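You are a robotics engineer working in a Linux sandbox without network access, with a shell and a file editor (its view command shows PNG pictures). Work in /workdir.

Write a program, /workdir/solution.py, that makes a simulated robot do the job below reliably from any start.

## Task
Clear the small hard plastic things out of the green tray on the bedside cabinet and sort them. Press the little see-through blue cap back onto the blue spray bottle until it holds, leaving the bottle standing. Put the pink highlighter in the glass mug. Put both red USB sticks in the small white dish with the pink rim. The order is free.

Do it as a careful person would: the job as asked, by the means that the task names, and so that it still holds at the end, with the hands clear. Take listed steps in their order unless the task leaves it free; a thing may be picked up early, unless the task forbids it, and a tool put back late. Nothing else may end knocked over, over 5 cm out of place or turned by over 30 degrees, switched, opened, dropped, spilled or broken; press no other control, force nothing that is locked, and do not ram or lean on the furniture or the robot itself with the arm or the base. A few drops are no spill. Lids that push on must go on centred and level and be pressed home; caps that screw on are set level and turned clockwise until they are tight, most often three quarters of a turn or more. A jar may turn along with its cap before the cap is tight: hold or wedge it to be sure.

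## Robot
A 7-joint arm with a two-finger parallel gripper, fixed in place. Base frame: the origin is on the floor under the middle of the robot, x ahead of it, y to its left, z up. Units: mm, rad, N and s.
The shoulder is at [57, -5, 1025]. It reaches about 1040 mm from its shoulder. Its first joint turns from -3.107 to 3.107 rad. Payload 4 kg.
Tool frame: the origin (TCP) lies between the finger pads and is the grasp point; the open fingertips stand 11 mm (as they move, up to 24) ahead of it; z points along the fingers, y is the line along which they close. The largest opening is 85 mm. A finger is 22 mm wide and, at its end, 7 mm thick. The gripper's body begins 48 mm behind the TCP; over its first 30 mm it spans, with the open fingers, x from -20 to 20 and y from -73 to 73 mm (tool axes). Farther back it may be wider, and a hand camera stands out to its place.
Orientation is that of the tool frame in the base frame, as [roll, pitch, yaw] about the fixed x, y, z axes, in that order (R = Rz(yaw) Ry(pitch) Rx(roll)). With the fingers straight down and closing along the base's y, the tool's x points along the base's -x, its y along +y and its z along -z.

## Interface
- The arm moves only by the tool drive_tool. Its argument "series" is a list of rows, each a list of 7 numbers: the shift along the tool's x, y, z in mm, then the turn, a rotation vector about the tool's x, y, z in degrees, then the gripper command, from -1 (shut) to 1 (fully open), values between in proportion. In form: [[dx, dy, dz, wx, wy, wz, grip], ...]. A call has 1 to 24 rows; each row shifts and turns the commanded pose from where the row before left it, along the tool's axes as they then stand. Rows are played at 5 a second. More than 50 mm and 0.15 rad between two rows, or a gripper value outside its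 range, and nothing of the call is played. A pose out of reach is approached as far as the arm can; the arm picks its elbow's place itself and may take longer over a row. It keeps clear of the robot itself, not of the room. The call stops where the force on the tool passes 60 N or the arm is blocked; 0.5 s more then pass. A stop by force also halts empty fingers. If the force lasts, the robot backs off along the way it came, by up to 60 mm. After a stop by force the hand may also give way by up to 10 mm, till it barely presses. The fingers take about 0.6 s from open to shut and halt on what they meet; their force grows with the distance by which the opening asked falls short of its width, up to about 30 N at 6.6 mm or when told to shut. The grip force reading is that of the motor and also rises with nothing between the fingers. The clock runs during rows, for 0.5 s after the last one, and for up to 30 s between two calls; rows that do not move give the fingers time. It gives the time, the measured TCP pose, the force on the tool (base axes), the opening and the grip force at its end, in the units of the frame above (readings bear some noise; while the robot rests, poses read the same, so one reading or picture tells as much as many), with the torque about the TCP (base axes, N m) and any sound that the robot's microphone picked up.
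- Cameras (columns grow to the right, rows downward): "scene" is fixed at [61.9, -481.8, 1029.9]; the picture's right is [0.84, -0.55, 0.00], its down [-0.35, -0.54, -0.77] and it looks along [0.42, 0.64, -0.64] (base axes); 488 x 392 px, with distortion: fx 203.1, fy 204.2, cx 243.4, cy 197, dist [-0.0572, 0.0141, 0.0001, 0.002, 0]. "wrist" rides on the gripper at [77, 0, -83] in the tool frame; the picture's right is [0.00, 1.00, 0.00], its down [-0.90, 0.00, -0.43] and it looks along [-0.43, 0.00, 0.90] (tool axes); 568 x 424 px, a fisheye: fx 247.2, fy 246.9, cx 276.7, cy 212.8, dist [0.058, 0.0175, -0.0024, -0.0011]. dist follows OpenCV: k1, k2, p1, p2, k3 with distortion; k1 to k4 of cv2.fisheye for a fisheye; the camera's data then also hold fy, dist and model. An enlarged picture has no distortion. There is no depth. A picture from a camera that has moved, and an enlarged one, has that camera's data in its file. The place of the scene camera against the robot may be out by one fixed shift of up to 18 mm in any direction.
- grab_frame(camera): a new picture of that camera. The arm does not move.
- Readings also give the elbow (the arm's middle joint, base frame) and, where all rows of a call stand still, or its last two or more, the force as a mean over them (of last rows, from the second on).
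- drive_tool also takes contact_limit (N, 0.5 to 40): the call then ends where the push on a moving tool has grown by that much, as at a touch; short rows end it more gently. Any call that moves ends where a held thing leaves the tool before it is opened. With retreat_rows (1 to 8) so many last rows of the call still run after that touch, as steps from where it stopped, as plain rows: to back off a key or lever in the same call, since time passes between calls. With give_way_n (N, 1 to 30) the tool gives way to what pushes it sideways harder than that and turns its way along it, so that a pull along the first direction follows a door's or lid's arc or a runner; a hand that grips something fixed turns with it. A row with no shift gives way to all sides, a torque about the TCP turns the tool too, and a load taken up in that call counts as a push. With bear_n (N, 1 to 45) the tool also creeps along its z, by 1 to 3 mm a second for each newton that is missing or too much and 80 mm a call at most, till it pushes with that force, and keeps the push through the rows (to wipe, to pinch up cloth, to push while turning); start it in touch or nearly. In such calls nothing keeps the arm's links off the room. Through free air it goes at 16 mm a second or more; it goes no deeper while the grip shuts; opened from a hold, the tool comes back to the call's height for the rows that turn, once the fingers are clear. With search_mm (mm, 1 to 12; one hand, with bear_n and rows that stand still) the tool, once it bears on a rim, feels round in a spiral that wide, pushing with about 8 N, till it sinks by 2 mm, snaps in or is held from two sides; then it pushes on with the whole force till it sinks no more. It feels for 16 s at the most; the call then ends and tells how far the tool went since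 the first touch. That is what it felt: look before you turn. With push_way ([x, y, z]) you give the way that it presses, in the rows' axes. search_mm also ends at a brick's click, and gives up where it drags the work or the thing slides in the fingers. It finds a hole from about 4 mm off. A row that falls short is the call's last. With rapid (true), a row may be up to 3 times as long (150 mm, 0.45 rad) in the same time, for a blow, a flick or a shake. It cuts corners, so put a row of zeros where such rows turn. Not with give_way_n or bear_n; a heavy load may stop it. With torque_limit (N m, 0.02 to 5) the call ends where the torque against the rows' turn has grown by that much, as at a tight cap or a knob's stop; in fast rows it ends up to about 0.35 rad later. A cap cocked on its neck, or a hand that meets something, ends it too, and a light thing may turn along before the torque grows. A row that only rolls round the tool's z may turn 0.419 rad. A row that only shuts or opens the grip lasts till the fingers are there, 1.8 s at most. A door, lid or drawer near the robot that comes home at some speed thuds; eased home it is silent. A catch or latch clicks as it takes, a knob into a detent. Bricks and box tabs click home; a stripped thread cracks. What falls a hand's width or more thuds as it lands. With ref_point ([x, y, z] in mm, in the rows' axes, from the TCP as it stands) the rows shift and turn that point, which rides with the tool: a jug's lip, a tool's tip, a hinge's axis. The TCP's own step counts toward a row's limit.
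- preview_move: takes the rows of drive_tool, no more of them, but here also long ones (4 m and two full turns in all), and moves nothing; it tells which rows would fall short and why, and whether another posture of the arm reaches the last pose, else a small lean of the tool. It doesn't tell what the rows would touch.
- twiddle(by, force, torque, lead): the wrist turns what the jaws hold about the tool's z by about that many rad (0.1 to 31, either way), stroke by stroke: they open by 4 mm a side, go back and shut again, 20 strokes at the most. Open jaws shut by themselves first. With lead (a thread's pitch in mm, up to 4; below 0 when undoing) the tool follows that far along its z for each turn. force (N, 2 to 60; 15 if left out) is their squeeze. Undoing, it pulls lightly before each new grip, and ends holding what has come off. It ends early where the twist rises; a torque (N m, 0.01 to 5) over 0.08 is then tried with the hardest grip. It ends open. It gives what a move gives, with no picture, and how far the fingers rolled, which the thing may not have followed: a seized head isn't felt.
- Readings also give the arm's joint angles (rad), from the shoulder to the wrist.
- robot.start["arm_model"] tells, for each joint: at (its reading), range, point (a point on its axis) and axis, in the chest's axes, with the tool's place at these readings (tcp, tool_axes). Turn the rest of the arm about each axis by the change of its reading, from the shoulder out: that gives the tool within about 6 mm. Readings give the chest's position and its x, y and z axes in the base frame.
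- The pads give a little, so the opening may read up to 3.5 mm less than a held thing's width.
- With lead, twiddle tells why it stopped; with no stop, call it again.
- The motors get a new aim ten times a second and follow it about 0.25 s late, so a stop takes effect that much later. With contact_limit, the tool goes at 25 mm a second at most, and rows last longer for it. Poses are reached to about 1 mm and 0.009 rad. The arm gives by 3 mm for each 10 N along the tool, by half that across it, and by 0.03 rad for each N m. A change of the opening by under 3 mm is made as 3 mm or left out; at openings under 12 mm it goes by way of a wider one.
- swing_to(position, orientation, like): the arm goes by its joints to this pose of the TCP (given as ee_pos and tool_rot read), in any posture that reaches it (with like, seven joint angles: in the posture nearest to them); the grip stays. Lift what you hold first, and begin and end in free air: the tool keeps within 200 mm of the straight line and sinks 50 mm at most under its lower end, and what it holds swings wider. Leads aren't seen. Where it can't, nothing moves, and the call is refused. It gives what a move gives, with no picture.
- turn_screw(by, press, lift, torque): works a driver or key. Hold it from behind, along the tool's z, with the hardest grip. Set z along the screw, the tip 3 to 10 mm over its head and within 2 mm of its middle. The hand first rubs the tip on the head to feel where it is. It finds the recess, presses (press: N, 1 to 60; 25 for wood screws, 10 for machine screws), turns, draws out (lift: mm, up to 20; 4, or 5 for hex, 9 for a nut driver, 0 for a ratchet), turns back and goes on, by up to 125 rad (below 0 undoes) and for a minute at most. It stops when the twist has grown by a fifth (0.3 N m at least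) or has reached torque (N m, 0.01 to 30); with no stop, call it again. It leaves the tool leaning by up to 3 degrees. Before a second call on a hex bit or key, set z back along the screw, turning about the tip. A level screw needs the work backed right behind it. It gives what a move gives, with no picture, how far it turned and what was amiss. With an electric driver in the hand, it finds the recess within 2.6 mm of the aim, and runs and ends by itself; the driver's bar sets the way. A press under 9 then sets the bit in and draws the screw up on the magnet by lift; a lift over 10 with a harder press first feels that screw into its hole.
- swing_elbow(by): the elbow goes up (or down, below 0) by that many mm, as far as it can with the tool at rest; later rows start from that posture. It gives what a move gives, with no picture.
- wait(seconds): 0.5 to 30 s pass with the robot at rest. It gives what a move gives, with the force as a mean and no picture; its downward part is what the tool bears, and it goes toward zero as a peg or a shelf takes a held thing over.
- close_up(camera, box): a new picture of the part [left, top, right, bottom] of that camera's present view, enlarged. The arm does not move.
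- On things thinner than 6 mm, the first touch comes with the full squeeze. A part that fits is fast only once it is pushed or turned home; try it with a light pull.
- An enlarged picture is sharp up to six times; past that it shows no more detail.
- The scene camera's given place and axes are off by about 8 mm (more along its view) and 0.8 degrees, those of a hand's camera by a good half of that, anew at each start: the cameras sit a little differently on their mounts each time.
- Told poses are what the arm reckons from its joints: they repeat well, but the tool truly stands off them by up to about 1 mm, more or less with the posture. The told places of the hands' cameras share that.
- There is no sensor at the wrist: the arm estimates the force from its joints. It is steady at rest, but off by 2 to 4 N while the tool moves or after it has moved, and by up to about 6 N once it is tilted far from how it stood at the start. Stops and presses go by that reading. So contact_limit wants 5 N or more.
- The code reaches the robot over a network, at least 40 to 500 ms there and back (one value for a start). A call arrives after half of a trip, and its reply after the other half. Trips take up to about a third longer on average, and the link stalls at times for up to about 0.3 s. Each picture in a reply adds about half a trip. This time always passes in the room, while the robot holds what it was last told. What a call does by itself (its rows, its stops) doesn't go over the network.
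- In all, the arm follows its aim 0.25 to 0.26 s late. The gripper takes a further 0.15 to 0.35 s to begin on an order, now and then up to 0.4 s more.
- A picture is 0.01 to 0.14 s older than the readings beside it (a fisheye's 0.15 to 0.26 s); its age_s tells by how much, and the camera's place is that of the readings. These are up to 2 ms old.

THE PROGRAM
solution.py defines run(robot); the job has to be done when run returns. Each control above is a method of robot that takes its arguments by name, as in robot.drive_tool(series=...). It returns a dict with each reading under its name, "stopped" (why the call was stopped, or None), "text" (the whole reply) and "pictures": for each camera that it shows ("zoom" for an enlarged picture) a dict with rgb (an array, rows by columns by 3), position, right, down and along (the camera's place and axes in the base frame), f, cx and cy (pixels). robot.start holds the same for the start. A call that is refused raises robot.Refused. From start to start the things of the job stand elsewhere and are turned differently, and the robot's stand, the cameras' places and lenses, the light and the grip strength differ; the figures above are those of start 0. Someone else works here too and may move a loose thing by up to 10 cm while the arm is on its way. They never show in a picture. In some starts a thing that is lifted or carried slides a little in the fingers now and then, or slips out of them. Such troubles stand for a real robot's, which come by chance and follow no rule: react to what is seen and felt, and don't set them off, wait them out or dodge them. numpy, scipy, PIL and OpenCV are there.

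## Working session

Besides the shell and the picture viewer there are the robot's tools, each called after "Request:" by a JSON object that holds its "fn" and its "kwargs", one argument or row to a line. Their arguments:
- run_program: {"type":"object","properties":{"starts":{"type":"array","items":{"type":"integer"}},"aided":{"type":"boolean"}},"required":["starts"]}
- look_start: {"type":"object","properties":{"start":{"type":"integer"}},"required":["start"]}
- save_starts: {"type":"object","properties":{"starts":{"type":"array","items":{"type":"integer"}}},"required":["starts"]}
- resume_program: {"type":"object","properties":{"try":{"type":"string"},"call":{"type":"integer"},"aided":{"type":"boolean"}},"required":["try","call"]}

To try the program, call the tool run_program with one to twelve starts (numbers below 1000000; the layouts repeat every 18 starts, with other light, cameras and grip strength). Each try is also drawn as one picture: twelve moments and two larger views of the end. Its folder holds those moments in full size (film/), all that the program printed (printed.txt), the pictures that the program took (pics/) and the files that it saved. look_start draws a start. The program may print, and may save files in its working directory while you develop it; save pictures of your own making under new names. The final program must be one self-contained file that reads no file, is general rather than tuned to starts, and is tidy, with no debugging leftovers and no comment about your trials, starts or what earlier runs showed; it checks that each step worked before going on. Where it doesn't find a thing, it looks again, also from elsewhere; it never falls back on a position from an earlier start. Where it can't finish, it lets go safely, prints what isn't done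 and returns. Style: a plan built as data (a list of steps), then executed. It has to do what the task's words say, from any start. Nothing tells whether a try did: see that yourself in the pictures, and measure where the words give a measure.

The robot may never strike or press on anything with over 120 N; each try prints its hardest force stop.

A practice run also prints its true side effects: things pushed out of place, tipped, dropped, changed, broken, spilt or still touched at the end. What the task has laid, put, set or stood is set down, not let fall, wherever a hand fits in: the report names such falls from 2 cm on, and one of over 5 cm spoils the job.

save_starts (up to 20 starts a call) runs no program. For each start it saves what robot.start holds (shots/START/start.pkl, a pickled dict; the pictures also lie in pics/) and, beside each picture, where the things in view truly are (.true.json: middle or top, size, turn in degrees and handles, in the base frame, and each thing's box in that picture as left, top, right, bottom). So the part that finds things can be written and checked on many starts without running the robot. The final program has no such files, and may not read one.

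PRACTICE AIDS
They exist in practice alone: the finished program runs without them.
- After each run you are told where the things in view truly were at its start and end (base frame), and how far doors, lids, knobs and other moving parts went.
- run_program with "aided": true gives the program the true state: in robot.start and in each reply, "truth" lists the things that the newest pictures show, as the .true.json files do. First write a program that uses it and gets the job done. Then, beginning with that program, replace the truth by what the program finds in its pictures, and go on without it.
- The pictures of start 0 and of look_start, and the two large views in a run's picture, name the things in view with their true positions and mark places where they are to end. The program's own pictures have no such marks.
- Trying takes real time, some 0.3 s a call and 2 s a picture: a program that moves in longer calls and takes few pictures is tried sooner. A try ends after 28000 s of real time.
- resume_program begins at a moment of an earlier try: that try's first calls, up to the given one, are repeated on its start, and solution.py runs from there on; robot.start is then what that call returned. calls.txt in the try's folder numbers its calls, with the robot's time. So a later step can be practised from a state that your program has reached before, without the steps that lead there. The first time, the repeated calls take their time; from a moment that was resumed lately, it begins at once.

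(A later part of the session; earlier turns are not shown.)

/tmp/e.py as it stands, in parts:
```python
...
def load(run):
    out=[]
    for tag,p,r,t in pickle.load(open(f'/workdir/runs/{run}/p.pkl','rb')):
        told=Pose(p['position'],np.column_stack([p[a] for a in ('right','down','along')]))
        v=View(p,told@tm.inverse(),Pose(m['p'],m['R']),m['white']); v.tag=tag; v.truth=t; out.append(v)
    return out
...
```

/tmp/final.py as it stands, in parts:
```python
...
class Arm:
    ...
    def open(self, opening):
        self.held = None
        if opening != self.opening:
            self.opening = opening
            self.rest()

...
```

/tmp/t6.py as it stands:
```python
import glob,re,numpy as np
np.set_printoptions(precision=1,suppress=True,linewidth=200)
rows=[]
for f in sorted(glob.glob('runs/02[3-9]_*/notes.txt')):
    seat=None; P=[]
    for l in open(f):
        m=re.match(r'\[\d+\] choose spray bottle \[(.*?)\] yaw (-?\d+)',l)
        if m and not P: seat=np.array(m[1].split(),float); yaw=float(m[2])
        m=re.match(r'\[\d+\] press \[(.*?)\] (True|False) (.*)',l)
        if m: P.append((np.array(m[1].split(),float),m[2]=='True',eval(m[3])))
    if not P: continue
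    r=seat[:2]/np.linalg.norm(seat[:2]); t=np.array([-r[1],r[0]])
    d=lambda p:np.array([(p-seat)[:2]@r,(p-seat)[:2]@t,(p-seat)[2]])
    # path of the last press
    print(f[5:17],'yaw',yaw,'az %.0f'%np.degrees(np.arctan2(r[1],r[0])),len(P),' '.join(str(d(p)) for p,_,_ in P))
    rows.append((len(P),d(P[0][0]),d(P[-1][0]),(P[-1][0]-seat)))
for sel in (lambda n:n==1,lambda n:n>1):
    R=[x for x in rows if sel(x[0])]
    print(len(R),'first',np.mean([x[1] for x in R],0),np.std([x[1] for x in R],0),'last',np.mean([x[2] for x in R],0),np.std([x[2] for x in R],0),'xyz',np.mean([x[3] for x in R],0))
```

Request:
{"fn": "run_program", "kwargs": {
  "starts": [33,34,37,38,39,40,118,117,20,109],
  "aided": true
}}

```text
start 33: the program ran to its end; ended at 292 s after 168 calls; force stops 0; side effects: none; picture: runs/030_start33/film.png
truly, at the start (base frame, mm): blue spray bottle middle [639.0, 280.0, 555.0], turned 55.0 degrees; highlighter middle [626.0, -60.0, 484.0], turned -45.0 degrees; glass mug middle [692.0, 211.0, 516.0], turned 45.0 degrees; usb stick middle [622.0, -99.0, 480.0], turned -45.0 degrees; trinket dish middle [490.0, 87.0, 484.0], turned -55.0 degrees; usb stick middle [649.0, -44.0, 480.0], turned -45.0 degrees; spray cap middle [682.0, -117.0, 489.0], turned -45.0 degrees; small tray middle [643.0, -78.0, 484.0], turned -45.0 degrees; bedside phone plug middle [715.0, -27.0, 475.0], turned 45.0 degrees; hair tie middle [786.0, 88.0, 532.0]; blue spray button middle [639.0, 280.0, 650.0], slid to -0.0 (shut 0.0, open 5.0); wipes lid middle [808.0, 69.0, 528.0], turned to -0.0 degrees (shut 0.0, open 150.0); bedside charging cable middle [647.0, 90.0, 474.0]
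truly, at the end (base frame, mm): blue spray bottle middle [639.0, 280.0, 555.0], turned 55.0 degrees; highlighter middle [689.0, 208.0, 536.0], turned -135.0 degrees; glass mug middle [692.0, 211.0, 516.0], turned 45.0 degrees; usb stick middle [497.0, 92.0, 484.0], turned -58.0 degrees; trinket dish middle [487.0, 87.0, 484.0], turned -53.0 degrees; usb stick middle [480.0, 78.0, 484.0], turned -48.0 degrees; spray cap middle [639.0, 280.0, 649.0], turned -29.0 degrees; blue spray button middle [639.0, 280.0, 650.0], slid to -0.0 (shut 0.0, open 5.0); lotion pump middle [602.0, 321.0, 613.0], slid to -0.0 (shut 0.0, open 6.0); lotion pump bottle middle [603.0, 320.0, 537.0], turned -115.0 degrees; bedside charger middle [558.0, 274.0, 485.0], turned -155.0 degrees; bedside wide usb plug middle [577.0, 233.0, 486.0], turned -155.0 degrees; hair tie crimp middle [772.0, 102.0, 532.0], turned -44.0 degrees; bedside charging cable middle [647.0, 90.0, 474.0]; hair tie middle [786.0, 88.0, 532.0]; wipes lid middle [808.0, 69.0, 528.0], turned to -0.0 degrees (shut 0.0, open 150.0)
truly, parts that move: blue spray button slides from 0 (shut) to 5 (open) mm: -0 at the start, -0 to -0 on the way, -0 at the end; wipes lid turns from 0 (shut) to 150 (open) degrees: -0 at the start, -0 to -0 on the way, -0 at the end; lotion pump slides from 0 (shut) to 6 (open) mm: -0 at the start, -0 to -0 on the way, -0 at the end; clipper lever turns from 0 (shut) to 40 (open) degrees: -0 at the start, -0 to -0 on the way, -0 at the end; upper inner bedside drawer slides from 0 (shut) to 226 (open) mm: 0 at the start, 0 to 0 on the way, 0 at the end
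Setback: the USB stick is no longer where it was.
All done.

start 34: the program ran to its end; ended at 295 s after 163 calls; force stops 0; side effects: none; picture: runs/030_start34/film.png
truly, at the start (base frame, mm): blue spray bottle middle [639.0, 280.0, 555.0], turned 55.0 degrees; highlighter middle [626.0, -60.0, 484.0], turned -45.0 degrees; glass mug middle [692.0, 211.0, 516.0], turned 45.0 degrees; usb stick middle [622.0, -99.0, 480.0], turned -45.0 degrees; trinket dish middle [483.0, 60.0, 484.0], turned -171.0 degrees; usb stick middle [649.0, -44.0, 480.0], turned -45.0 degrees; spray cap middle [682.0, -117.0, 489.0], turned -45.0 degrees; small tray middle [643.0, -78.0, 484.0], turned -45.0 degrees
truly, at the end (base frame, mm): blue spray bottle middle [639.0, 280.0, 555.0], turned 55.0 degrees; highlighter middle [689.0, 208.0, 536.0], turned -134.0 degrees; glass mug middle [692.0, 211.0, 516.0], turned 45.0 degrees; usb stick middle [474.0, 48.0, 486.0], turned -46.0 degrees; trinket dish middle [482.0, 61.0, 484.0], turned -170.0 degrees; usb stick middle [491.0, 69.0, 484.0], turned -42.0 degrees; spray cap middle [639.0, 280.0, 649.0], turned -30.0 degrees; blue spray button middle [639.0, 280.0, 650.0], slid to -0.0 (shut 0.0, open 5.0); lotion pump middle [602.0, 321.0, 613.0], slid to -0.0 (shut 0.0, open 6.0); lotion pump bottle middle [603.0, 320.0, 537.0], turned -115.0 degrees; bedside charger middle [558.0, 274.0, 485.0], turned -155.0 degrees; bedside wide usb plug middle [577.0, 233.0, 486.0], turned -155.0 degrees; hair tie crimp middle [772.0, 102.0, 532.0], turned -44.0 degrees; bedside charging cable middle [647.0, 90.0, 474.0]; hair tie middle [786.0, 88.0, 532.0]; wipes lid middle [808.0, 69.0, 528.0], turned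 to -0.0 degrees (shut 0.0, open 150.0)
truly, parts that move: blue spray button slides from 0 (shut) to 5 (open) mm: -0 at the start, -0 to -0 on the way, -0 at the end; lotion pump slides from 0 (shut) to 6 (open) mm: -0 at the start, -0 to -0 on the way, -0 at the end; clipper lever turns from 0 (shut) to 40 (open) degrees: -0 at the start, -0 to -0 on the way, -0 at the end; wipes lid turns from 0 (shut) to 150 (open) degrees: -0 at the start, -0 to -0 on the way, -0 at the end; upper inner bedside drawer slides from 0 (shut) to 226 (open) mm: 0 at the start, 0 to 0 on the way, 0 at the end
All done.

start 37: the program ran to its end; ended at 374 s after 226 calls; force stops 0; side effects: none; picture: runs/030_start37/film.png
truly, at the start (base frame, mm): blue spray bottle middle [710.0, 209.0, 555.0], turned 55.0 degrees; highlighter middle [697.0, -131.0, 484.0], turned -45.0 degrees; glass mug middle [763.0, 140.0, 516.0], turned 45.0 degrees; usb stick middle [693.0, -170.0, 480.0], turned -45.0 degrees; trinket dish middle [529.0, -10.0, 484.0], turned -138.0 degrees; usb stick middle [720.0, -115.0, 480.0], turned -45.0 degrees
truly, at the end (base frame, mm): blue spray bottle middle [711.0, 210.0, 555.0], turned 55.0 degrees; highlighter middle [760.0, 138.0, 536.0], turned -136.0 degrees; glass mug middle [763.0, 140.0, 516.0], turned 45.0 degrees; usb stick middle [542.0, -2.0, 487.0], turned -58.0 degrees; trinket dish middle [529.0, -8.0, 484.0], turned -137.0 degrees; usb stick middle [521.0, -18.0, 484.0], turned -48.0 degrees; spray cap middle [711.0, 210.0, 649.0], turned -16.0 degrees; blue spray button middle [711.0, 210.0, 650.0], slid to -0.0 (shut 0.0, open 5.0); lotion pump middle [673.0, 250.0, 613.0], slid to -0.0 (shut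 0.0, open 6.0); lotion pump bottle middle [674.0, 250.0, 537.0], turned -115.0 degrees; bedside charger middle [629.0, 203.0, 485.0], turned -155.0 degrees; bedside wide usb plug middle [648.0, 162.0, 486.0], turned -155.0 degrees; hair tie crimp middle [843.0, 31.0, 532.0], turned -44.0 degrees; bedside charging cable middle [717.0, 19.0, 474.0]; hair tie middle [857.0, 18.0, 532.0]; wipes lid middle [878.0, -1.0, 528.0], turned to -0.0 degrees (shut 0.0, open 150.0)
truly, parts that move: blue spray button slides from 0 (shut) to 5 (open) mm: -0 at the start, -0 to -0 on the way, -0 at the end; lotion pump slides from 0 (shut) to 6 (open) mm: -0 at the start, -0 to -0 on the way, -0 at the end; bedside socket switch turns from -5 (shut) to 5 (open) degrees: 5 at the start, 5 to 5 on the way, 5 at the end; clipper lever turns from 0 (shut) to 40 (open) degrees: -0 at the start, -0 to -0 on the way, -0 at the end; wipes lid turns from 0 (shut) to 150 (open) degrees: -0 at the start, -0 to -0 on the way, -0 at the end; upper inner bedside drawer slides from 0 (shut) to 226 (open) mm: 0 at the start, 0 to 0 on the way, 0 at the end
Setback: the cap did not snap on.
All done.

start 38: the program ran to its end; ended at 377 s after 172 calls; force stops 0; side effects: none; picture: runs/030_start38/film.png
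truly, at the start (base frame, mm): blue spray bottle middle [675.0, 245.0, 555.0], turned 55.0 degrees; highlighter middle [661.0, -95.0, 484.0], turned -45.0 degrees; glass mug middle [727.0, 176.0, 516.0], turned 45.0 degrees; usb stick middle [658.0, -134.0, 480.0], turned -45.0 degrees; trinket dish middle [432.0, 86.0, 484.0], turned -50.0 degrees; usb stick middle [684.0, -79.0, 480.0], turned -45.0 degrees; small tray middle [679.0, -113.0, 484.0], turned -45.0 degrees; spray cap middle [718.0, -152.0, 489.0], turned -45.0 degrees; bedside phone plug middle [751.0, -62.0, 475.0], turned 45.0 degrees; bedside charging cable middle [682.0, 55.0, 474.0]; clipper lever middle [772.0, 16.0, 480.0], turned to -0.0 degrees (shut 0.0, open 40.0); nail clipper middle [772.0, 16.0, 476.0], turned -42.0 degrees; blue spray button middle [675.0, 245.0, 650.0], slid to -0.0 (shut 0.0, open 5.0)
truly, at the end (base frame, mm): blue spray bottle middle [675.0, 245.0, 555.0], turned 55.0 degrees; highlighter middle [725.0, 173.0, 536.0], turned -135.0 degrees; glass mug middle [727.0, 176.0, 516.0], turned 45.0 degrees; usb stick middle [440.0, 93.0, 484.0], turned -48.0 degrees; trinket dish middle [431.0, 86.0, 484.0], turned -51.0 degrees; usb stick middle [423.0, 74.0, 486.0], turned -45.0 degrees; spray cap middle [675.0, 245.0, 649.0], turned -30.0 degrees; blue spray button middle [675.0, 245.0, 650.0], slid to -0.0 (shut 0.0, open 5.0); lotion pump middle [638.0, 285.0, 613.0], slid to -0.0 (shut 0.0, open 6.0); lotion pump bottle middle [639.0, 285.0, 537.0], turned -115.0 degrees; bedside charger middle [593.0, 239.0, 485.0], turned -155.0 degrees; bedside wide usb plug middle [612.0, 197.0, 486.0], turned -155.0 degrees; hair tie crimp middle [808.0, 66.0, 532.0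], turned -44.0 degrees; bedside charging cable middle [682.0, 55.0, 474.0]; hair tie middle [822.0, 53.0, 532.0]; wipes lid middle [843.0, 34.0, 528.0], turned to -0.0 degrees (shut 0.0, open 150.0)
truly, parts that move: clipper lever turns from 0 (shut) to 40 (open) degrees: -0 at the start, -0 to -0 on the way, -0 at the end; blue spray button slides from 0 (shut) to 5 (open) mm: -0 at the start, -0 to -0 on the way, -0 at the end; lotion pump slides from 0 (shut) to 6 (open) mm: -0 at the start, -0 to -0 on the way, -0 at the end; wipes lid turns from 0 (shut) to 150 (open) degrees: -0 at the start, -0 to -0 on the way, -0 at the end; upper inner bedside drawer slides from 0 (shut) to 226 (open) mm: 0 at the start, 0 to 0 on the way, 0 at the end
Setback: the USB stick is no longer where it was.
All done.

start 39: the program ran to its end; ended at 241 s after 147 calls; force stops 0; side effects: none; picture: runs/030_start39/film.png
truly, at the start (base frame, mm): blue spray bottle middle [710.0, 280.0, 555.0], turned 55.0 degrees; highlighter middle [697.0, -60.0, 484.0], turned -45.0 degrees; glass mug middle [763.0, 211.0, 516.0], turned 45.0 degrees; usb stick middle [693.0, -99.0, 480.0], turned -45.0 degrees; trinket dish middle [528.0, 124.0, 484.0], turned 157.0 degrees; usb stick middle [720.0, -44.0, 480.0], turned -45.0 degrees; spray cap middle [753.0, -116.0, 489.0], turned -45.0 degrees; small tray middle [714.0, -77.0, 484.0], turned -45.0 degrees; bedside phone plug middle [786.0, -26.0, 475.0], turned 45.0 degrees; bedside charging cable middle [717.0, 90.0, 474.0]; clipper lever middle [807.0, 52.0, 480.0], turned to -0.0 degrees (shut 0.0, open 40.0); nail clipper middle [808.0, 51.0, 476.0], turned -42.0 degrees; blue spray button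 middle [710.0, 280.0, 650.0], slid to -0.0 (shut 0.0, open 5.0); wipes lid middle [878.0, 70.0, 528.0], turned to -0.0 degrees (shut 0.0, open 150.0)
truly, at the end (base frame, mm): blue spray bottle middle [709.0, 279.0, 555.0], turned 54.0 degrees; highlighter middle [758.0, 207.0, 535.0], turned -133.0 degrees; glass mug middle [763.0, 211.0, 516.0], turned 45.0 degrees; usb stick middle [536.0, 132.0, 484.0], turned -49.0 degrees; trinket dish middle [527.0, 124.0, 484.0], turned 158.0 degrees; usb stick middle [519.0, 110.0, 488.0], turned -29.0 degrees; spray cap middle [709.0, 279.0, 649.0], turned -46.0 degrees; blue spray button middle [709.0, 279.0, 650.0], slid to -0.0 (shut 0.0, open 5.0); lotion pump middle [673.0, 321.0, 613.0], slid to -0.0 (shut 0.0, open 6.0); lotion pump bottle middle [674.0, 321.0, 537.0], turned -115.0 degrees; bedside charger middle [628.0, 274.0, 485.0], turned -155.0 degrees; bedside wide usb plug middle [648.0, 233.0, 486.0], turned -155.0 degrees; hair tie crimp middle [843.0, 102.0, 532.0], turned -44.0 degrees; bedside charging cable middle [717.0, 90.0, 474.0]; hair tie middle [857.0, 89.0, 532.0]; wipes lid middle [878.0, 70.0, 528.0], turned to -0.0 degrees (shut 0.0, open 150.0)
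truly, parts that move: clipper lever turns from 0 (shut) to 40 (open) degrees: -0 at the start, -0 to -0 on the way, -0 at the end; blue spray button slides from 0 (shut) to 5 (open) mm: -0 at the start, -0 to -0 on the way, -0 at the end; wipes lid turns from 0 (shut) to 150 (open) degrees: -0 at the start, -0 to -0 on the way, -0 at the end; lotion pump slides from 0 (shut) to 6 (open) mm: -0 at the start, -0 to -0 on the way, -0 at the end; upper inner bedside drawer slides from 0 (shut) to 226 (open) mm: 0 at the start, 0 to 0 on the way, 0 at the end
All done.

start 40: the program ran to its end; ended at 419 s after 239 calls; force stops 0; side effects: none; picture: runs/030_start40/film.png
truly, at the start (base frame, mm): blue spray bottle middle [639.0, 280.0, 555.0], turned 55.0 degrees; highlighter middle [626.0, -60.0, 484.0], turned -45.0 degrees; glass mug middle [692.0, 211.0, 516.0], turned 45.0 degrees; usb stick middle [622.0, -99.0, 480.0], turned -45.0 degrees; trinket dish middle [421.0, 141.0, 484.0], turned 148.0 degrees; usb stick middle [649.0, -44.0, 480.0], turned -45.0 degrees; blue spray button middle [639.0, 280.0, 650.0], slid to -0.0 (shut 0.0, open 5.0); hair tie middle [786.0, 88.0, 532.0]; small tray middle [643.0, -78.0, 484.0], turned -45.0 degrees; bedside charging cable middle [647.0, 90.0, 474.0]; wipes lid middle [808.0, 69.0, 528.0], turned to -0.0 degrees (shut 0.0, open 150.0); spray cap middle [682.0, -117.0, 489.0], turned -45.0 degrees; bedside phone plug middle [715.0, -27.0, 475.0], turned 45.0 degrees; lotion pump middle [602.0, 321.0, 613.0], slid to -0.0 (shut 0.0, open 6.0); clipper lever middle [736.0, 51.0, 480.0], turned to -0.0 degrees (shut 0.0, open 40.0); nail clipper middle [737.0, 51.0, 476.0], turned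 -42.0 degrees
truly, at the end (base frame, mm): blue spray bottle middle [641.0, 281.0, 555.0], turned 55.0 degrees; highlighter middle [690.0, 208.0, 536.0], turned -140.0 degrees; glass mug middle [692.0, 211.0, 516.0], turned 45.0 degrees; usb stick middle [411.0, 130.0, 486.0], turned -45.0 degrees; trinket dish middle [420.0, 141.0, 484.0], turned 148.0 degrees; usb stick middle [432.0, 150.0, 487.0], turned -45.0 degrees; spray cap middle [641.0, 281.0, 649.0], turned -16.0 degrees; blue spray button middle [641.0, 281.0, 650.0], slid to -0.0 (shut 0.0, open 5.0); lotion pump middle [602.0, 321.0, 613.0], slid to -0.0 (shut 0.0, open 6.0); lotion pump bottle middle [603.0, 320.0, 537.0], turned -115.0 degrees; bedside charger middle [558.0, 274.0, 485.0], turned -155.0 degrees; bedside wide usb plug middle [577.0, 233.0, 486.0], turned -155.0 degrees; hair tie crimp middle [772.0, 102.0, 532.0], turned -44.0 degrees; bedside charging cable middle [647.0, 90.0, 474.0]; hair tie middle [786.0, 88.0, 532.0]; wipes lid middle [808.0, 69.0, 528.0], turned to -0.0 degrees (shut 0.0, open 150.0)
truly, parts that move: blue spray button slides from 0 (shut) to 5 (open) mm: -0 at the start, -0 to -0 on the way, -0 at the end; wipes lid turns from 0 (shut) to 150 (open) degrees: -0 at the start, -0 to -0 on the way, -0 at the end; lotion pump slides from 0 (shut) to 6 (open) mm: -0 at the start, -0 to -0 on the way, -0 at the end; clipper lever turns from 0 (shut) to 40 (open) degrees: -0 at the start, -0 to -0 on the way, -0 at the end; upper inner bedside drawer slides from 0 (shut) to 226 (open) mm: 0 at the start, 0 to 0 on the way, 0 at the end
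Setback: the cap did not snap on.
All done.

start 118: the program ran to its end; ended at 269 s after 152 calls; force stops 0; side effects: none; picture: runs/030_start118/film.png
truly, at the start (base frame, mm): blue spray bottle middle [639.0, 210.0, 555.0], turned 55.0 degrees; highlighter middle [626.0, -131.0, 484.0], turned -45.0 degrees; glass mug middle [685.0, 120.0, 516.0], turned 135.0 degrees; usb stick middle [622.0, -169.0, 480.0], turned -45.0 degrees; trinket dish middle [465.0, 14.0, 484.0], turned 32.0 degrees; usb stick middle [649.0, -114.0, 480.0], turned -45.0 degrees; blue spray button middle [639.0, 210.0, 650.0], slid to -0.0 (shut 0.0, open 5.0); lotion pump middle [602.0, 250.0, 613.0], slid to -0.0 (shut 0.0, open 6.0); bedside wide usb plug middle [577.0, 162.0, 486.0], turned -155.0 degrees; lotion pump bottle middle [603.0, 250.0, 537.0], turned -115.0 degrees; bedside charging cable middle [647.0, 19.0, 474.0]; bedside charger middle [558.0, 203.0, 485.0], turned -155.0 degrees; hair tie middle [786.0, 18.0, 532.0]; clipper lever middle [736.0, -19.0, 480.0], turned to -0.0 degrees (shut 0.0, open 40.0); wipes lid middle [808.0, -1.0, 528.0], turned to -0.0 degrees (shut 0.0, open 150.0); nail clipper middle [737.0, -20.0, 476.0], turned -42.0 degrees
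truly, at the end (base frame, mm): blue spray bottle middle [639.0, 210.0, 555.0], turned 55.0 degrees; highlighter middle [708.0, 117.0, 536.0], turned -133.0 degrees; glass mug middle [685.0, 119.0, 516.0], turned 135.0 degrees; usb stick middle [454.0, 2.0, 487.0], turned -45.0 degrees; trinket dish middle [464.0, 14.0, 484.0], turned 33.0 degrees; usb stick middle [473.0, 22.0, 484.0], turned -46.0 degrees; spray cap middle [639.0, 210.0, 649.0], turned -15.0 degrees; blue spray button middle [639.0, 210.0, 650.0], slid to -0.0 (shut 0.0, open 5.0); lotion pump middle [602.0, 250.0, 613.0], slid to -0.0 (shut 0.0, open 6.0); lotion pump bottle middle [603.0, 250.0, 537.0], turned -115.0 degrees; bedside charger middle [558.0, 203.0, 485.0], turned -155.0 degrees; bedside wide usb plug middle [577.0, 162.0, 486.0], turned -155.0 degrees; hair tie crimp middle [772.0, 31.0, 532.0], turned -44.0 degrees; bedside charging cable middle [647.0, 19.0, 474.0]; hair tie middle [786.0, 18.0, 532.0]; wipes lid middle [808.0, -1.0, 528.0], turned to -0.0 degrees (shut 0.0, open 150.0)
truly, parts that move: blue spray button slides from 0 (shut) to 5 (open) mm: -0 at the start, -0 to -0 on the way, -0 at the end; lotion pump slides from 0 (shut) to 6 (open) mm: -0 at the start, -0 to -0 on the way, -0 at the end; clipper lever turns from 0 (shut) to 40 (open) degrees: -0 at the start, -0 to -0 on the way, -0 at the end; wipes lid turns from 0 (shut) to 150 (open) degrees: -0 at the start, -0 to -0 on the way, -0 at the end; upper inner bedside drawer slides from 0 (shut) to 226 (open) mm: 0 at the start, 0 to 0 on the way, 0 at the end
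All done.

start 117: the program ran to its end; ended at 231 s after 143 calls; force stops 0; side effects: none; picture: runs/030_start117/film.png
truly, at the start (base frame, mm): blue spray bottle middle [556.0, 168.0, 555.0], turned -44.0 degrees; highlighter middle [732.0, -95.0, 484.0], turned -45.0 degrees; glass mug middle [798.0, 176.0, 516.0], turned 45.0 degrees; usb stick middle [728.0, -134.0, 480.0], turned -45.0 degrees; trinket dish middle [593.0, 7.0, 484.0], turned -153.0 degrees; usb stick middle [755.0, -79.0, 480.0], turned -45.0 degrees; blue spray button middle [556.0, 168.0, 650.0], slid to -0.0 (shut 0.0, open 5.0); lotion pump middle [708.0, 286.0, 613.0], slid to -0.0 (shut 0.0, open 6.0); bedside wide usb plug middle [683.0, 198.0, 486.0], turned -155.0 degrees; bedside charger middle [664.0, 239.0, 485.0], turned -155.0 degrees; lotion pump bottle middle [709.0, 285.0, 537.0], turned -115.0 degrees; bedside charging cable middle [753.0, 55.0, 474.0]; bedside socket switch middle [550.0, 458.0, 1046.0], turned to 5.0 degrees (shut -5.0, open 5.0)
truly, at the end (base frame, mm): blue spray bottle middle [556.0, 167.0, 555.0], turned -44.0 degrees; highlighter middle [795.0, 173.0, 536.0], turned -136.0 degrees; glass mug middle [798.0, 176.0, 516.0], turned 45.0 degrees; usb stick middle [606.0, 15.0, 487.0], turned -57.0 degrees; trinket dish middle [592.0, 9.0, 484.0], turned -152.0 degrees; usb stick middle [584.0, 1.0, 484.0], turned -44.0 degrees; spray cap middle [556.0, 167.0, 649.0], turned -16.0 degrees; blue spray button middle [556.0, 167.0, 650.0], slid to -0.0 (shut 0.0, open 5.0); lotion pump middle [708.0, 286.0, 613.0], slid to -0.0 (shut 0.0, open 6.0); bedside charger middle [664.0, 239.0, 485.0], turned -155.0 degrees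; lotion pump bottle middle [709.0, 285.0, 537.0], turned -115.0 degrees; bedside wide usb plug middle [683.0, 198.0, 486.0], turned -155.0 degrees; bedside charging cable middle [753.0, 55.0, 474.0]; nail clipper middle [843.0, 16.0, 476.0], turned -42.0 degrees; clipper lever middle [842.0, 16.0, 480.0], turned to -0.0 degrees (shut 0.0, open 40.0); hair tie middle [893.0, 53.0, 532.0]
truly, parts that move: blue spray button slides from 0 (shut) to 5 (open) mm: -0 at the start, -0 to -0 on the way, -0 at the end; lotion pump slides from 0 (shut) to 6 (open) mm: -0 at the start, -0 to -0 on the way, -0 at the end; bedside socket switch turns from -5 (shut) to 5 (open) degrees: 5 at the start, 5 to 5 on the way, 5 at the end; clipper lever turns from 0 (shut) to 40 (open) degrees: -0 at the start, -0 to -0 on the way, -0 at the end; wipes lid turns from 0 (shut) to 150 (open) degrees: -0 at the start, -0 to -0 on the way, -0 at the end; upper inner bedside drawer slides from 0 (shut) to 226 (open) mm: 0 at the start, 0 to 0 on the way, 0 at the end
All done.

start 20: the program ran to its end; ended at 278 s after 158 calls; force stops 0; side effects: none; picture: runs/030_start20/film.png
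truly, at the start (base frame, mm): blue spray bottle middle [674.0, 245.0, 555.0], turned 55.0 degrees; highlighter middle [661.0, -95.0, 484.0], turned -45.0 degrees; glass mug middle [727.0, 176.0, 516.0], turned 45.0 degrees; usb stick middle [658.0, -134.0, 480.0], turned -45.0 degrees; trinket dish middle [432.0, 86.0, 484.0], turned -50.0 degrees; usb stick middle [685.0, -79.0, 480.0], turned -45.0 degrees; blue spray button middle [674.0, 245.0, 650.0], slid to -0.0 (shut 0.0, open 5.0); lotion pump middle [638.0, 286.0, 613.0], slid to -0.0 (shut 0.0, open 6.0); bedside wide usb plug middle [612.0, 198.0, 486.0], turned -155.0 degrees; bedside charging cable middle [682.0, 55.0, 474.0]; small tray middle [679.0, -113.0, 484.0], turned -45.0 degrees; bedside charger middle [593.0, 239.0, 485.0], turned -155.0 degrees; lotion pump bottle middle [638.0, 285.0, 537.0], turned -115.0 degrees
truly, at the end (base frame, mm): blue spray bottle middle [675.0, 245.0, 555.0], turned 55.0 degrees; highlighter middle [724.0, 173.0, 536.0], turned -136.0 degrees; glass mug middle [727.0, 176.0, 516.0], turned 45.0 degrees; usb stick middle [423.0, 74.0, 486.0], turned -46.0 degrees; trinket dish middle [431.0, 87.0, 484.0], turned -50.0 degrees; usb stick middle [441.0, 94.0, 484.0], turned -48.0 degrees; spray cap middle [675.0, 245.0, 649.0], turned -44.0 degrees; blue spray button middle [675.0, 245.0, 650.0], slid to -0.0 (shut 0.0, open 5.0); lotion pump middle [638.0, 286.0, 613.0], slid to -0.0 (shut 0.0, open 6.0); lotion pump bottle middle [638.0, 285.0, 537.0], turned -115.0 degrees; bedside charger middle [593.0, 239.0, 485.0], turned -155.0 degrees; bedside wide usb plug middle [612.0, 198.0, 486.0], turned -155.0 degrees; hair tie crimp middle [808.0, 67.0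, 532.0], turned -44.0 degrees; bedside charging cable middle [682.0, 55.0, 474.0]; hair tie middle [822.0, 53.0, 532.0]; wipes lid middle [843.0, 34.0, 528.0], turned to -0.0 degrees (shut 0.0, open 150.0)
truly, parts that move: blue spray button slides from 0 (shut) to 5 (open) mm: -0 at the start, -0 to -0 on the way, -0 at the end; lotion pump slides from 0 (shut) to 6 (open) mm: -0 at the start, -0 to -0 on the way, -0 at the end; clipper lever turns from 0 (shut) to 40 (open) degrees: -0 at the start, -0 to -0 on the way, -0 at the end; wipes lid turns from 0 (shut) to 150 (open) degrees: -0 at the start, -0 to -0 on the way, -0 at the end; upper inner bedside drawer slides from 0 (shut) to 226 (open) mm: 0 at the start, 0 to 0 on the way, 0 at the end
All done.

start 109: the program ran to its end; ended at 239 s after 145 calls; force stops 0; side effects: none; picture: runs/030_start109/film.png
truly, at the start (base frame, mm): blue spray bottle middle [710.0, 210.0, 555.0], turned 55.0 degrees; highlighter middle [697.0, -131.0, 484.0], turned -45.0 degrees; glass mug middle [763.0, 141.0, 516.0], turned 45.0 degrees; usb stick middle [693.0, -169.0, 480.0], turned -45.0 degrees; trinket dish middle [529.0, -10.0, 484.0], turned -138.0 degrees; usb stick middle [720.0, -114.0, 480.0], turned -45.0 degrees; bedside socket switch middle [515.0, 422.0, 1046.0], turned to 5.0 degrees (shut -5.0, open 5.0); lotion pump middle [673.0, 250.0, 613.0], slid to -0.0 (shut 0.0, open 6.0); blue spray button middle [710.0, 210.0, 650.0], slid to -0.0 (shut 0.0, open 5.0); lotion pump bottle middle [674.0, 250.0, 537.0], turned -115.0 degrees; bedside charger middle [629.0, 203.0, 485.0], turned -155.0 degrees
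truly, at the end (base frame, mm): blue spray bottle middle [710.0, 210.0, 555.0], turned 55.0 degrees; highlighter middle [760.0, 138.0, 536.0], turned -135.0 degrees; glass mug middle [763.0, 141.0, 516.0], turned 45.0 degrees; usb stick middle [543.0, -4.0, 486.0], turned -58.0 degrees; trinket dish middle [529.0, -9.0, 484.0], turned -137.0 degrees; usb stick middle [521.0, -19.0, 484.0], turned -47.0 degrees; spray cap middle [710.0, 210.0, 649.0], turned -15.0 degrees; blue spray button middle [710.0, 210.0, 650.0], slid to -0.0 (shut 0.0, open 5.0); lotion pump middle [673.0, 250.0, 613.0], slid to -0.0 (shut 0.0, open 6.0); lotion pump bottle middle [674.0, 250.0, 537.0], turned -115.0 degrees; bedside charger middle [629.0, 203.0, 485.0], turned -155.0 degrees; bedside wide usb plug middle [648.0, 162.0, 486.0], turned -155.0 degrees; hair tie crimp middle [843.0, 31.0, 532.0], turned -44.0 degrees; bedside charging cable middle [717.0, 19.0, 474.0]; hair tie middle [857.0, 18.0, 532.0]; wipes lid middle [878.0, -1.0, 528.0], turned to -0.0 degrees (shut 0.0, open 150.0)
truly, parts that move: bedside socket switch turns from -5 (shut) to 5 (open) degrees: 5 at the start, 5 to 5 on the way, 5 at the end; lotion pump slides from 0 (shut) to 6 (open) mm: -0 at the start, -0 to -0 on the way, -0 at the end; blue spray button slides from 0 (shut) to 5 (open) mm: -0 at the start, -0 to -0 on the way, -0 at the end; clipper lever turns from 0 (shut) to 40 (open) degrees: -0 at the start, -0 to -0 on the way, -0 at the end; wipes lid turns from 0 (shut) to 150 (open) degrees: -0 at the start, -0 to -0 on the way, -0 at the end; upper inner bedside drawer slides from 0 (shut) to 226 (open) mm: 0 at the start, 0 to 0 on the way, 0 at the end
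All done.
```

```bash
cd /workdir && sed -i "s#runs/02\[3-9\]_\*#runs/030_*#" /tmp/t6.py && python3 /tmp/t6.py | cut -c1-260; cat > /tmp/t7.py <<'E'
import pickle,sys,numpy as np
from scipy.spatial.transform import Rotation as R
np.set_printoptions(precision=1,suppress=True,linewidth=200)
L=pickle.load(open(f'/workdir/runs/{sys.argv[1]}/log.pkl','rb')); a,b=int(sys.argv[2]),int(sys.argv[3])
for l in L:
    if l['tag']=='move' and a<=l['n']<=b:
        r=l['r']; T=[t for t in r.get('truth') or [] if t['name'] in('spray cap','blue spray bottle')]
        print(l['n'],np.array(r['ee_pos']),'F',np.array(r['wrist_force']),'rot',np.degrees(r['tool_rot']),r['gripper_width'],[t['centre'] for t in T])
E
grep -E "spray|hold cap" runs/030_start40/notes.txt | grep -v "read top" | cut -c1-200;  grep -E "spray|hold cap" runs/030_start37/notes.txt | grep -v "read top" | cut -c1-200
```

```text
030_start109 yaw 225.0 az 16 1 [-0.3 -0.2 -0.5]
030_start117 yaw 225.0 az 17 1 [-0.6 -0.1 -0.6]
030_start118 yaw 225.0 az 18 1 [-0.3  0.2 -1.3]
030_start20/ yaw 225.0 az 20 2 [0.6 0.4 3.1] [-0.1 -0.1 -0.3]
030_start33/ yaw 225.0 az 23 1 [-0.9 -0.3 -0.6]
030_start34/ yaw 225.0 az 23 2 [ 0.1 -0.4  2.9] [ 0.2  0.5 -0.6]
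030_start37/ yaw 225.0 az 16 9 [-0.  -0.4  2.4] [1.5 0.5 2.2] [2.  0.5 2.4] [ 1.4 -0.7  2.3] [2.3 0.4 2.4] [3.3 0.5 2.5] [ 2.5 -0.1  2.3] [2.1 0.6 2.3] [ 1.1 -0.  -0.9]
030_start38/ yaw 225.0 az 20 1 [-0.1  0.  -0.4]
030_start39/ yaw 225.0 az 21 1 [-0.4 -0.2  0.1]
030_start40/ yaw 225.0 az 23 10 [ 0.4 -0.4  2.3] [ 1.  -0.1  2.2] [1.6 0.6 2.1] [2.  0.  2.2] [1.6 1.1 2.2] [2.6 0.9 2.2] [3.6 0.7 2.2] [2.7 0.6 2.2] [2.7 0.  2.2] [ 1.5  0.4 -1. ]
6 first [-0.4 -0.1 -0.5] [0.3 0.2 0.4] last [-0.4 -0.1 -0.5] [0.3 0.2 0.4] xyz [-0.4 -0.2 -0.5]
4 first [ 0.3 -0.2  2.7] [0.2 0.4 0.3] last [ 0.7  0.2 -0.7] [0.7 0.2 0.3] xyz [ 0.6  0.4 -0.7]
[126] hold cap [ 3.4  0.  32.1] slant 14.8 [-0.4  0.3  0.1] 23.1
[126] choose spray bottle [636.8 276.9 670.2] yaw 225 tilt -15 open 40 gap 29.6
[131] inspect spray bottle (array([639.3, 279.4, 472.9]), array([ 0.3, -0.6,  1.4]), 'yaw -0.0', [0.0, -0.0, 1.0], ['0.91', '0.90'])
[132] hold cap [ 3.4  0.  32.2] slant 14.6 [-0.4  0.1 -0.2] 23.1
[132] choose spray bottle [635.8 276.  668.4] yaw 225 tilt -15 open 40 gap 31.0
[134] confirm spray bottle True 0.89 [-0.1 -0.5  0.1] off: ['0.03', '0.19', '0.00', '0.03', '0.19', '0.00']
[204] choose spray bottle [635.8 276.  668.4] yaw 225 tilt -15 open 40 gap 31.0
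[208] inspect spray bottle (array([640.8, 280.3, 472. ]), array([ 0.8, -0.7,  0.5]), 'yaw -0.0', [0.0, -0.0, 1.0], ['0.87', '0.93'])
[209] hold cap [ 3.5  0.  32.2] slant 15.0 [-0.1 -0.1 -0.8] 23.1
[209] choose spray bottle [637.3 276.7 667.4] yaw 225 tilt -15 open 40 gap 29.3
[211] confirm spray bottle True 0.89 [-0.5 -0.2  0.5] off: ['0.04', '0.20', '0.00', '0.05', '0.20', '0.00']
[235] choose spray bottle [642.2 282.9 671.8] yaw 225 tilt -15 open 85 gap 22.8
[239] inspect spray bottle (array([641.2, 280.4, 472.3]), array([ 0.2, -0.6,  0.8]), 'yaw 0.0', [0.0, -0.0, 1.0], ['0.79', '0.75'])
[118] hold cap [ 3.9 -0.1 33. ] slant 14.9 [-0.4 -0.5  0.2] 23.0
[118] choose spray bottle [706.8 206.1 668.6] yaw 225 tilt -15 open 40 gap 33.8
[122] inspect spray bottle (array([709.5, 208.8, 473.1]), array([-0.5, -0.2,  1.6]), 'yaw -0.0', [0.0, -0.0, 1.0], ['0.92', '0.93'])
[123] hold cap [ 3.8 -0.  33. ] slant 14.8 [-0.3 -0.5  0.1] 23.0
[123] choose spray bottle [706.1 205.5 669.5] yaw 225 tilt -15 open 40 gap 34.6
[125] confirm spray bottle True 0.90 [-0.6 -0.1  0.2] off: ['0.05', '0.20', '0.00', '0.02', '0.03', '0.00']
[197] choose spray bottle [706.1 205.5 669.5] yaw 225 tilt -15 open 40 gap 34.6
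[201] inspect spray bottle (array([710.9, 209.3, 473. ]), array([-0.1, -0.7,  1.5]), 'yaw -0.0', [0.0, -0.0, 1.0], ['0.91', '0.90'])
[202] hold cap [ 3.9  0.  33. ] slant 14.9 [-0.2 -0.  -0.2] 23.0
[202] choose spray bottle [707.5 205.9 669.3] yaw 225 tilt -15 open 40 gap 33.4
[205] confirm spray bottle True 0.90 [-0.4 -0.3  0.4] off: ['0.06', '0.16', '0.00', '0.03', '0.05', '0.00']
[222] choose spray bottle [712.4 212.2 669.3] yaw 225 tilt -15 open 85 gap 26.5
[226] inspect spray bottle (array([711. , 209.6, 472.8]), array([ 0. , -0.4,  1.3]), 'yaw 0.0', [0.0, -0.0, 1.0], ['0.84', '0.82'])
```

```bash
cd /workdir && python3 /tmp/t7.py 030_start40 135 178 | cut -c1-110; echo; python3 /tmp/t7.py 030_start40 212 234 | cut -c1-110
```

```text
135 [636.3 275.6 675.7] F [ 0.6 -0.3  1.7] rot [-179.8   14.7 -135. ] 23.1 [[639.0, 280.0, 555.0], [640.0, 280
136 [635.1 276.  673.9] F [0.7 0.2 1.4] rot [ 179.6   14.3 -135.2] 23.1 [[639.0, 280.0, 555.0], [638.0, 280.0,
137 [634.9 276.1 673. ] F [0.4 0.2 1.3] rot [-179.7   14.7 -134.5] 23.1 [[639.0, 280.0, 555.0], [639.0, 280.0,
138 [635.3 275.6 673. ] F [ 0.  -0.1  0.7] rot [ 179.7   14.8 -135.2] 23.1 [[639.0, 280.0, 555.0], [639.0, 279
139 [635.5 275.6 674.4] F [-0.2 -0.5  0.2] rot [-179.7   14.7 -135. ] 23.1 [[639.0, 280.0, 555.0], [639.0, 279
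140 [635.4 275.6 671.1] F [0.  0.  1.1] rot [-179.8   14.7 -135. ] 23.1 [[639.0, 280.0, 555.0], [639.0, 279.0,
141 [635.9 275.8 671. ] F [-0.5 -0.1  5.1] rot [-179.7   15.  -135. ] 23.1 [[640.0, 280.0, 556.0], [640.0, 280
142 [636.3 275.8 670.9] F [-0.4  0.7  9.1] rot [-179.8   15.  -135. ] 23.1 [[640.0, 280.0, 556.0], [640.0, 280
143 [636.3 275.8 670.7] F [-0.6  0.5 13.1] rot [-179.8   15.3 -135. ] 23.1 [[640.0, 280.0, 556.0], [640.0, 280
144 [636.6 275.7 671.1] F [-0.7  0.7  2.2] rot [-179.8   14.6 -135. ] 23.1 [[640.0, 280.0, 556.0], [640.0, 280
145 [635.6 276.5 671.1] F [ 0.2  0.8 -0.4] rot [-179.8   14.5 -135. ] 23.1 [[639.0, 280.0, 555.0], [639.0, 280
146 [635.9 276.5 673. ] F [ 0.2  0.6 -1.3] rot [ 179.7   14.6 -135.1] 23.1 [[639.0, 280.0, 555.0], [639.0, 280
147 [634.8 276.  671.8] F [ 1.   0.5 -0.6] rot [-179.8   14.5 -135. ] 23.1 [[639.0, 280.0, 555.0], [638.0, 280
148 [636.  276.6 672.9] F [0.6 0.4 0. ] rot [-179.8   14.5 -135. ] 23.1 [[639.0, 280.0, 555.0], [639.0, 280.0,
149 [635.9 276.4 671. ] F [-0.3  0.4  2.6] rot [ 179.7   14.7 -135.1] 23.1 [[639.0, 280.0, 555.0], [640.0, 280
150 [635.8 276.3 670.9] F [-0.6  0.4  6.3] rot [ 179.8   14.9 -135.1] 23.1 [[639.0, 280.0, 555.0], [640.0, 280
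151 [636.3 276.3 670.8] F [-0.9  0.1 10.5] rot [ 179.8   15.  -135.1] 23.1 [[640.0, 280.0, 555.0], [640.0, 280
152 [636.8 276.3 670.6] F [-0.7 -0.2 14.7] rot [ 179.9   15.2 -135. ] 23.1 [[640.0, 280.0, 555.0], [640.0, 280
153 [637.  275.7 671.1] F [0.  0.9 1.7] rot [ 179.7   14.7 -135.1] 23.1 [[640.0, 280.0, 556.0], [640.0, 280.0,
154 [636.1 277.3 672. ] F [-0.1  0.5  0.5] rot [-179.8   14.6 -135. ] 23.1 [[639.0, 280.0, 555.0], [640.0, 281
155 [636.1 277.2 671.9] F [0.  0.5 0.5] rot [-179.8   14.6 -135. ] 23.1 [[639.0, 280.0, 555.0], [640.0, 281.0,
156 [636.5 276.3 671.9] F [0.2 1.4 1.2] rot [ 179.7   14.7 -134.6] 23.1 [[639.0, 280.0, 555.0], [640.0, 280.0,
157 [635.9 276.9 671.9] F [ 0.8 -0.1  0.7] rot [-179.8   14.6 -135. ] 23.1 [[639.0, 280.0, 555.0], [640.0, 281
158 [636.5 277.3 670.8] F [-0.1 -0.8  4.6] rot [-179.8   14.7 -135. ] 23.1 [[640.0, 280.0, 556.0], [640.0, 281
159 [636.9 276.9 670.8] F [-0.2  0.6  7.6] rot [-179.7   14.8 -135. ] 23.1 [[640.0, 280.0, 556.0], [641.0, 281
160 [637.1 277.2 670.6] F [-0.6 -0.4 12.1] rot [-179.6   15.  -134.9] 23.1 [[640.0, 280.0, 556.0], [641.0, 281
161 [637.  277.2 670.5] F [-1.  -0.8 15.7] rot [-179.6   15.2 -134.9] 23.1 [[640.0, 280.0, 556.0], [641.0, 281
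162 [637.4 277.2 670.8] F [-0.2  0.1  2.3] rot [-179.8   14.6 -135. ] 23.1 [[640.0, 280.0, 556.0], [641.0, 281
163 [636.4 276.  671.8] F [ 0.9  1.  -0.4] rot [-179.8   14.6 -135. ] 23.1 [[640.0, 280.0, 555.0], [640.0, 280
164 [636.8 276.2 670.9] F [0.2 0.4 3.8] rot [-179.8   14.7 -135. ] 23.1 [[640.0, 280.0, 556.0], [640.0, 280.0,
165 [637.5 276.6 670.8] F [-0.6  0.4  6.7] rot [-179.8   14.9 -135. ] 23.1 [[640.0, 280.0, 556.0], [641.0, 280
166 [637.2 276.2 670.6] F [-0.7  0.2 10.1] rot [-179.8   15.1 -135. ] 23.1 [[640.0, 280.0, 555.0], [641.0, 280
167 [637.6 276.8 670.6] F [-1.3 -0.6 14.4] rot [-179.7   15.2 -135. ] 23.1 [[640.0, 281.0, 556.0], [641.0, 281
168 [637.8 277.4 671.1] F [-0.1  0.7  2.5] rot [-179.8   14.6 -135. ] 23.1 [[640.0, 281.0, 556.0], [641.0, 281
169 [636.2 277.3 671.2] F [ 1.   0.9 -0.4] rot [ 179.7   14.7 -135.1] 23.1 [[639.0, 281.0, 556.0], [640.0, 281
170 [635.8 276.7 672. ] F [ 0.6  1.2 -1.2] rot [-179.8   14.6 -135. ] 23.1 [[640.0, 280.0, 555.0], [639.0, 281
171 [635.1 277.5 672. ] F [ 1.1  0.8 -0.8] rot [ 179.7   14.7 -135.2] 23.1 [[639.0, 280.0, 556.0], [639.0, 281
172 [636.  278.  672.1] F [ 0.5  0.2 -1. ] rot [-179.8   14.6 -135. ] 23.1 [[640.0, 280.0, 556.0], [640.0, 282
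173 [636.7 277.4 670.9] F [0.3 0.2 3.3] rot [-179.8   14.7 -135. ] 23.1 [[640.0, 280.0, 555.0], [640.0, 281.0,
174 [636.7 277.4 670.8] F [ 0.  -0.1  6.7] rot [-179.7   14.8 -135. ] 23.1 [[640.0, 280.0, 555.0], [640.0, 281
175 [637.  277.8 670.8] F [ 0.2 -0.7  9. ] rot [-179.6   14.9 -135. ] 23.1 [[640.0, 280.0, 556.0], [641.0, 281
176 [636.8 277.6 670.6] F [ 0.4 -0.5 13. ] rot [-179.5   15.1 -135. ] 23.1 [[640.0, 280.0, 555.0], [641.0, 281
177 [637.3 276.5 671. ] F [0.8 0.5 0.6] rot [-179.9   14.6 -135. ] 23.1 [[640.0, 280.0, 556.0], [641.0, 280.0,
178 [637.3 277.8 671.5] F [ 0.8  0.1 -0.5] rot [-179.8   14.6 -135. ] 23.1 [[640.0, 280.0, 556.0], [641.0, 281

212 [637.7 276.5 674.4] F [-0.4  0.3  2.1] rot [-180.    15.1 -134.7] 23.1 [[640.0, 281.0, 555.0], [641.0, 280
213 [636.7 276.5 672.2] F [-0.1 -0.2  1. ] rot [ 180.    15.2 -135.2] 23.1 [[640.0, 281.0, 555.0], [641.0, 281
214 [637.5 276.9 671. ] F [-0.2 -0.5  4.4] rot [ 180.    15.2 -135.2] 23.1 [[641.0, 281.0, 556.0], [641.0, 281
215 [637.4 277.  670.9] F [ 0.4 -0.7  7.9] rot [-179.9   15.4 -135.2] 23.1 [[641.0, 281.0, 555.0], [641.0, 281
216 [637.6 277.1 670.8] F [ 0.3 -0.6 10.4] rot [-179.9   15.6 -135.1] 23.1 [[641.0, 281.0, 555.0], [641.0, 281
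217 [638.3 277.1 670.6] F [ 0.5 -0.5 14. ] rot [-179.8   15.8 -135.1] 23.1 [[641.0, 281.0, 555.0], [642.0, 281
218 [638.7 277.3 671. ] F [0.  0.3 3.2] rot [ 180.    15.2 -135.2] 23.1 [[641.0, 281.0, 556.0], [642.0, 281.0,
219 [636.5 276.9 670.9] F [ 0.8 -0.1  1.5] rot [ 180.    15.1 -135.2] 23.1 [[641.0, 281.0, 555.0], [640.0, 281
220 [636.3 277.2 672. ] F [1.3 0.1 0.5] rot [-179.5   15.1 -134.5] 23.1 [[641.0, 281.0, 555.0], [640.0, 281.0,
221 [637.1 276.1 672.5] F [0.2 0.4 1.5] rot [ 179.6   14.9 -135.2] 23.1 [[641.0, 281.0, 555.0], [641.0, 280.0,
222 [635.9 276.6 672.4] F [ 0.2 -0.7  0.8] rot [-179.8   14.8 -135.1] 23.1 [[640.0, 281.0, 556.0], [639.0, 280
223 [636.4 276.7 670.9] F [-0.9 -0.6  3.9] rot [-179.8   15.  -135.1] 23.1 [[641.0, 281.0, 556.0], [640.0, 281
224 [637.3 276.8 670.7] F [-1.1  0.   8.1] rot [-179.7   15.3 -135.1] 23.1 [[641.0, 281.0, 556.0], [641.0, 281
225 [637.3 277.2 670.5] F [-1.1  0.  12. ] rot [-179.6   15.5 -135.1] 23.1 [[641.0, 281.0, 556.0], [641.0, 281
226 [636.8 276.8 667.4] F [-0.1  0.2 10.6] rot [-179.8   15.4 -135.1] 23.1 [[641.0, 281.0, 555.0], [641.0, 281
227 [637.  277.  667.4] F [-0.8 -0.5 15.3] rot [-179.7   15.4 -135.1] 23.1 [[641.0, 281.0, 555.0], [641.0, 281
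228 [637.5 277.  667.5] F [-0.1  0.1  4.1] rot [-179.9   15.  -135.1] 23.1 [[641.0, 281.0, 556.0], [641.0, 281
229 [637.2 276.8 667. ] F [-0.4  0.5  1.1] rot [-179.9   15.  -135.1] 40.2 [[641.0, 281.0, 555.0], [641.0, 281
230 [637.6 276.5 716.4] F [ 0.   0.2 -0.2] rot [-179.9   15.  -135.1] 40.2 [[641.0, 281.0, 555.0], [641.0, 281
231 [588.9 121.2 795.5] F [1.1 2.4 0.3] rot [ 179.8   10.1 -130. ] 40.2 [[641.0, 281.0, 555.0], [641.0, 281.0,
232 [588.5 121.5 795.2] F [1.1 1.6 0.4] rot [-179.8   10.  -130. ] 85.0 [[641.0, 281.0, 555.0], [641.0, 281.0,
234 [673.9  36.4 794.8] F [0.6 0.7 0.5] rot [ 179.6   10.  -130. ] 85.0 [[641.0, 281.0, 555.0], [641.0, 281.0,
```

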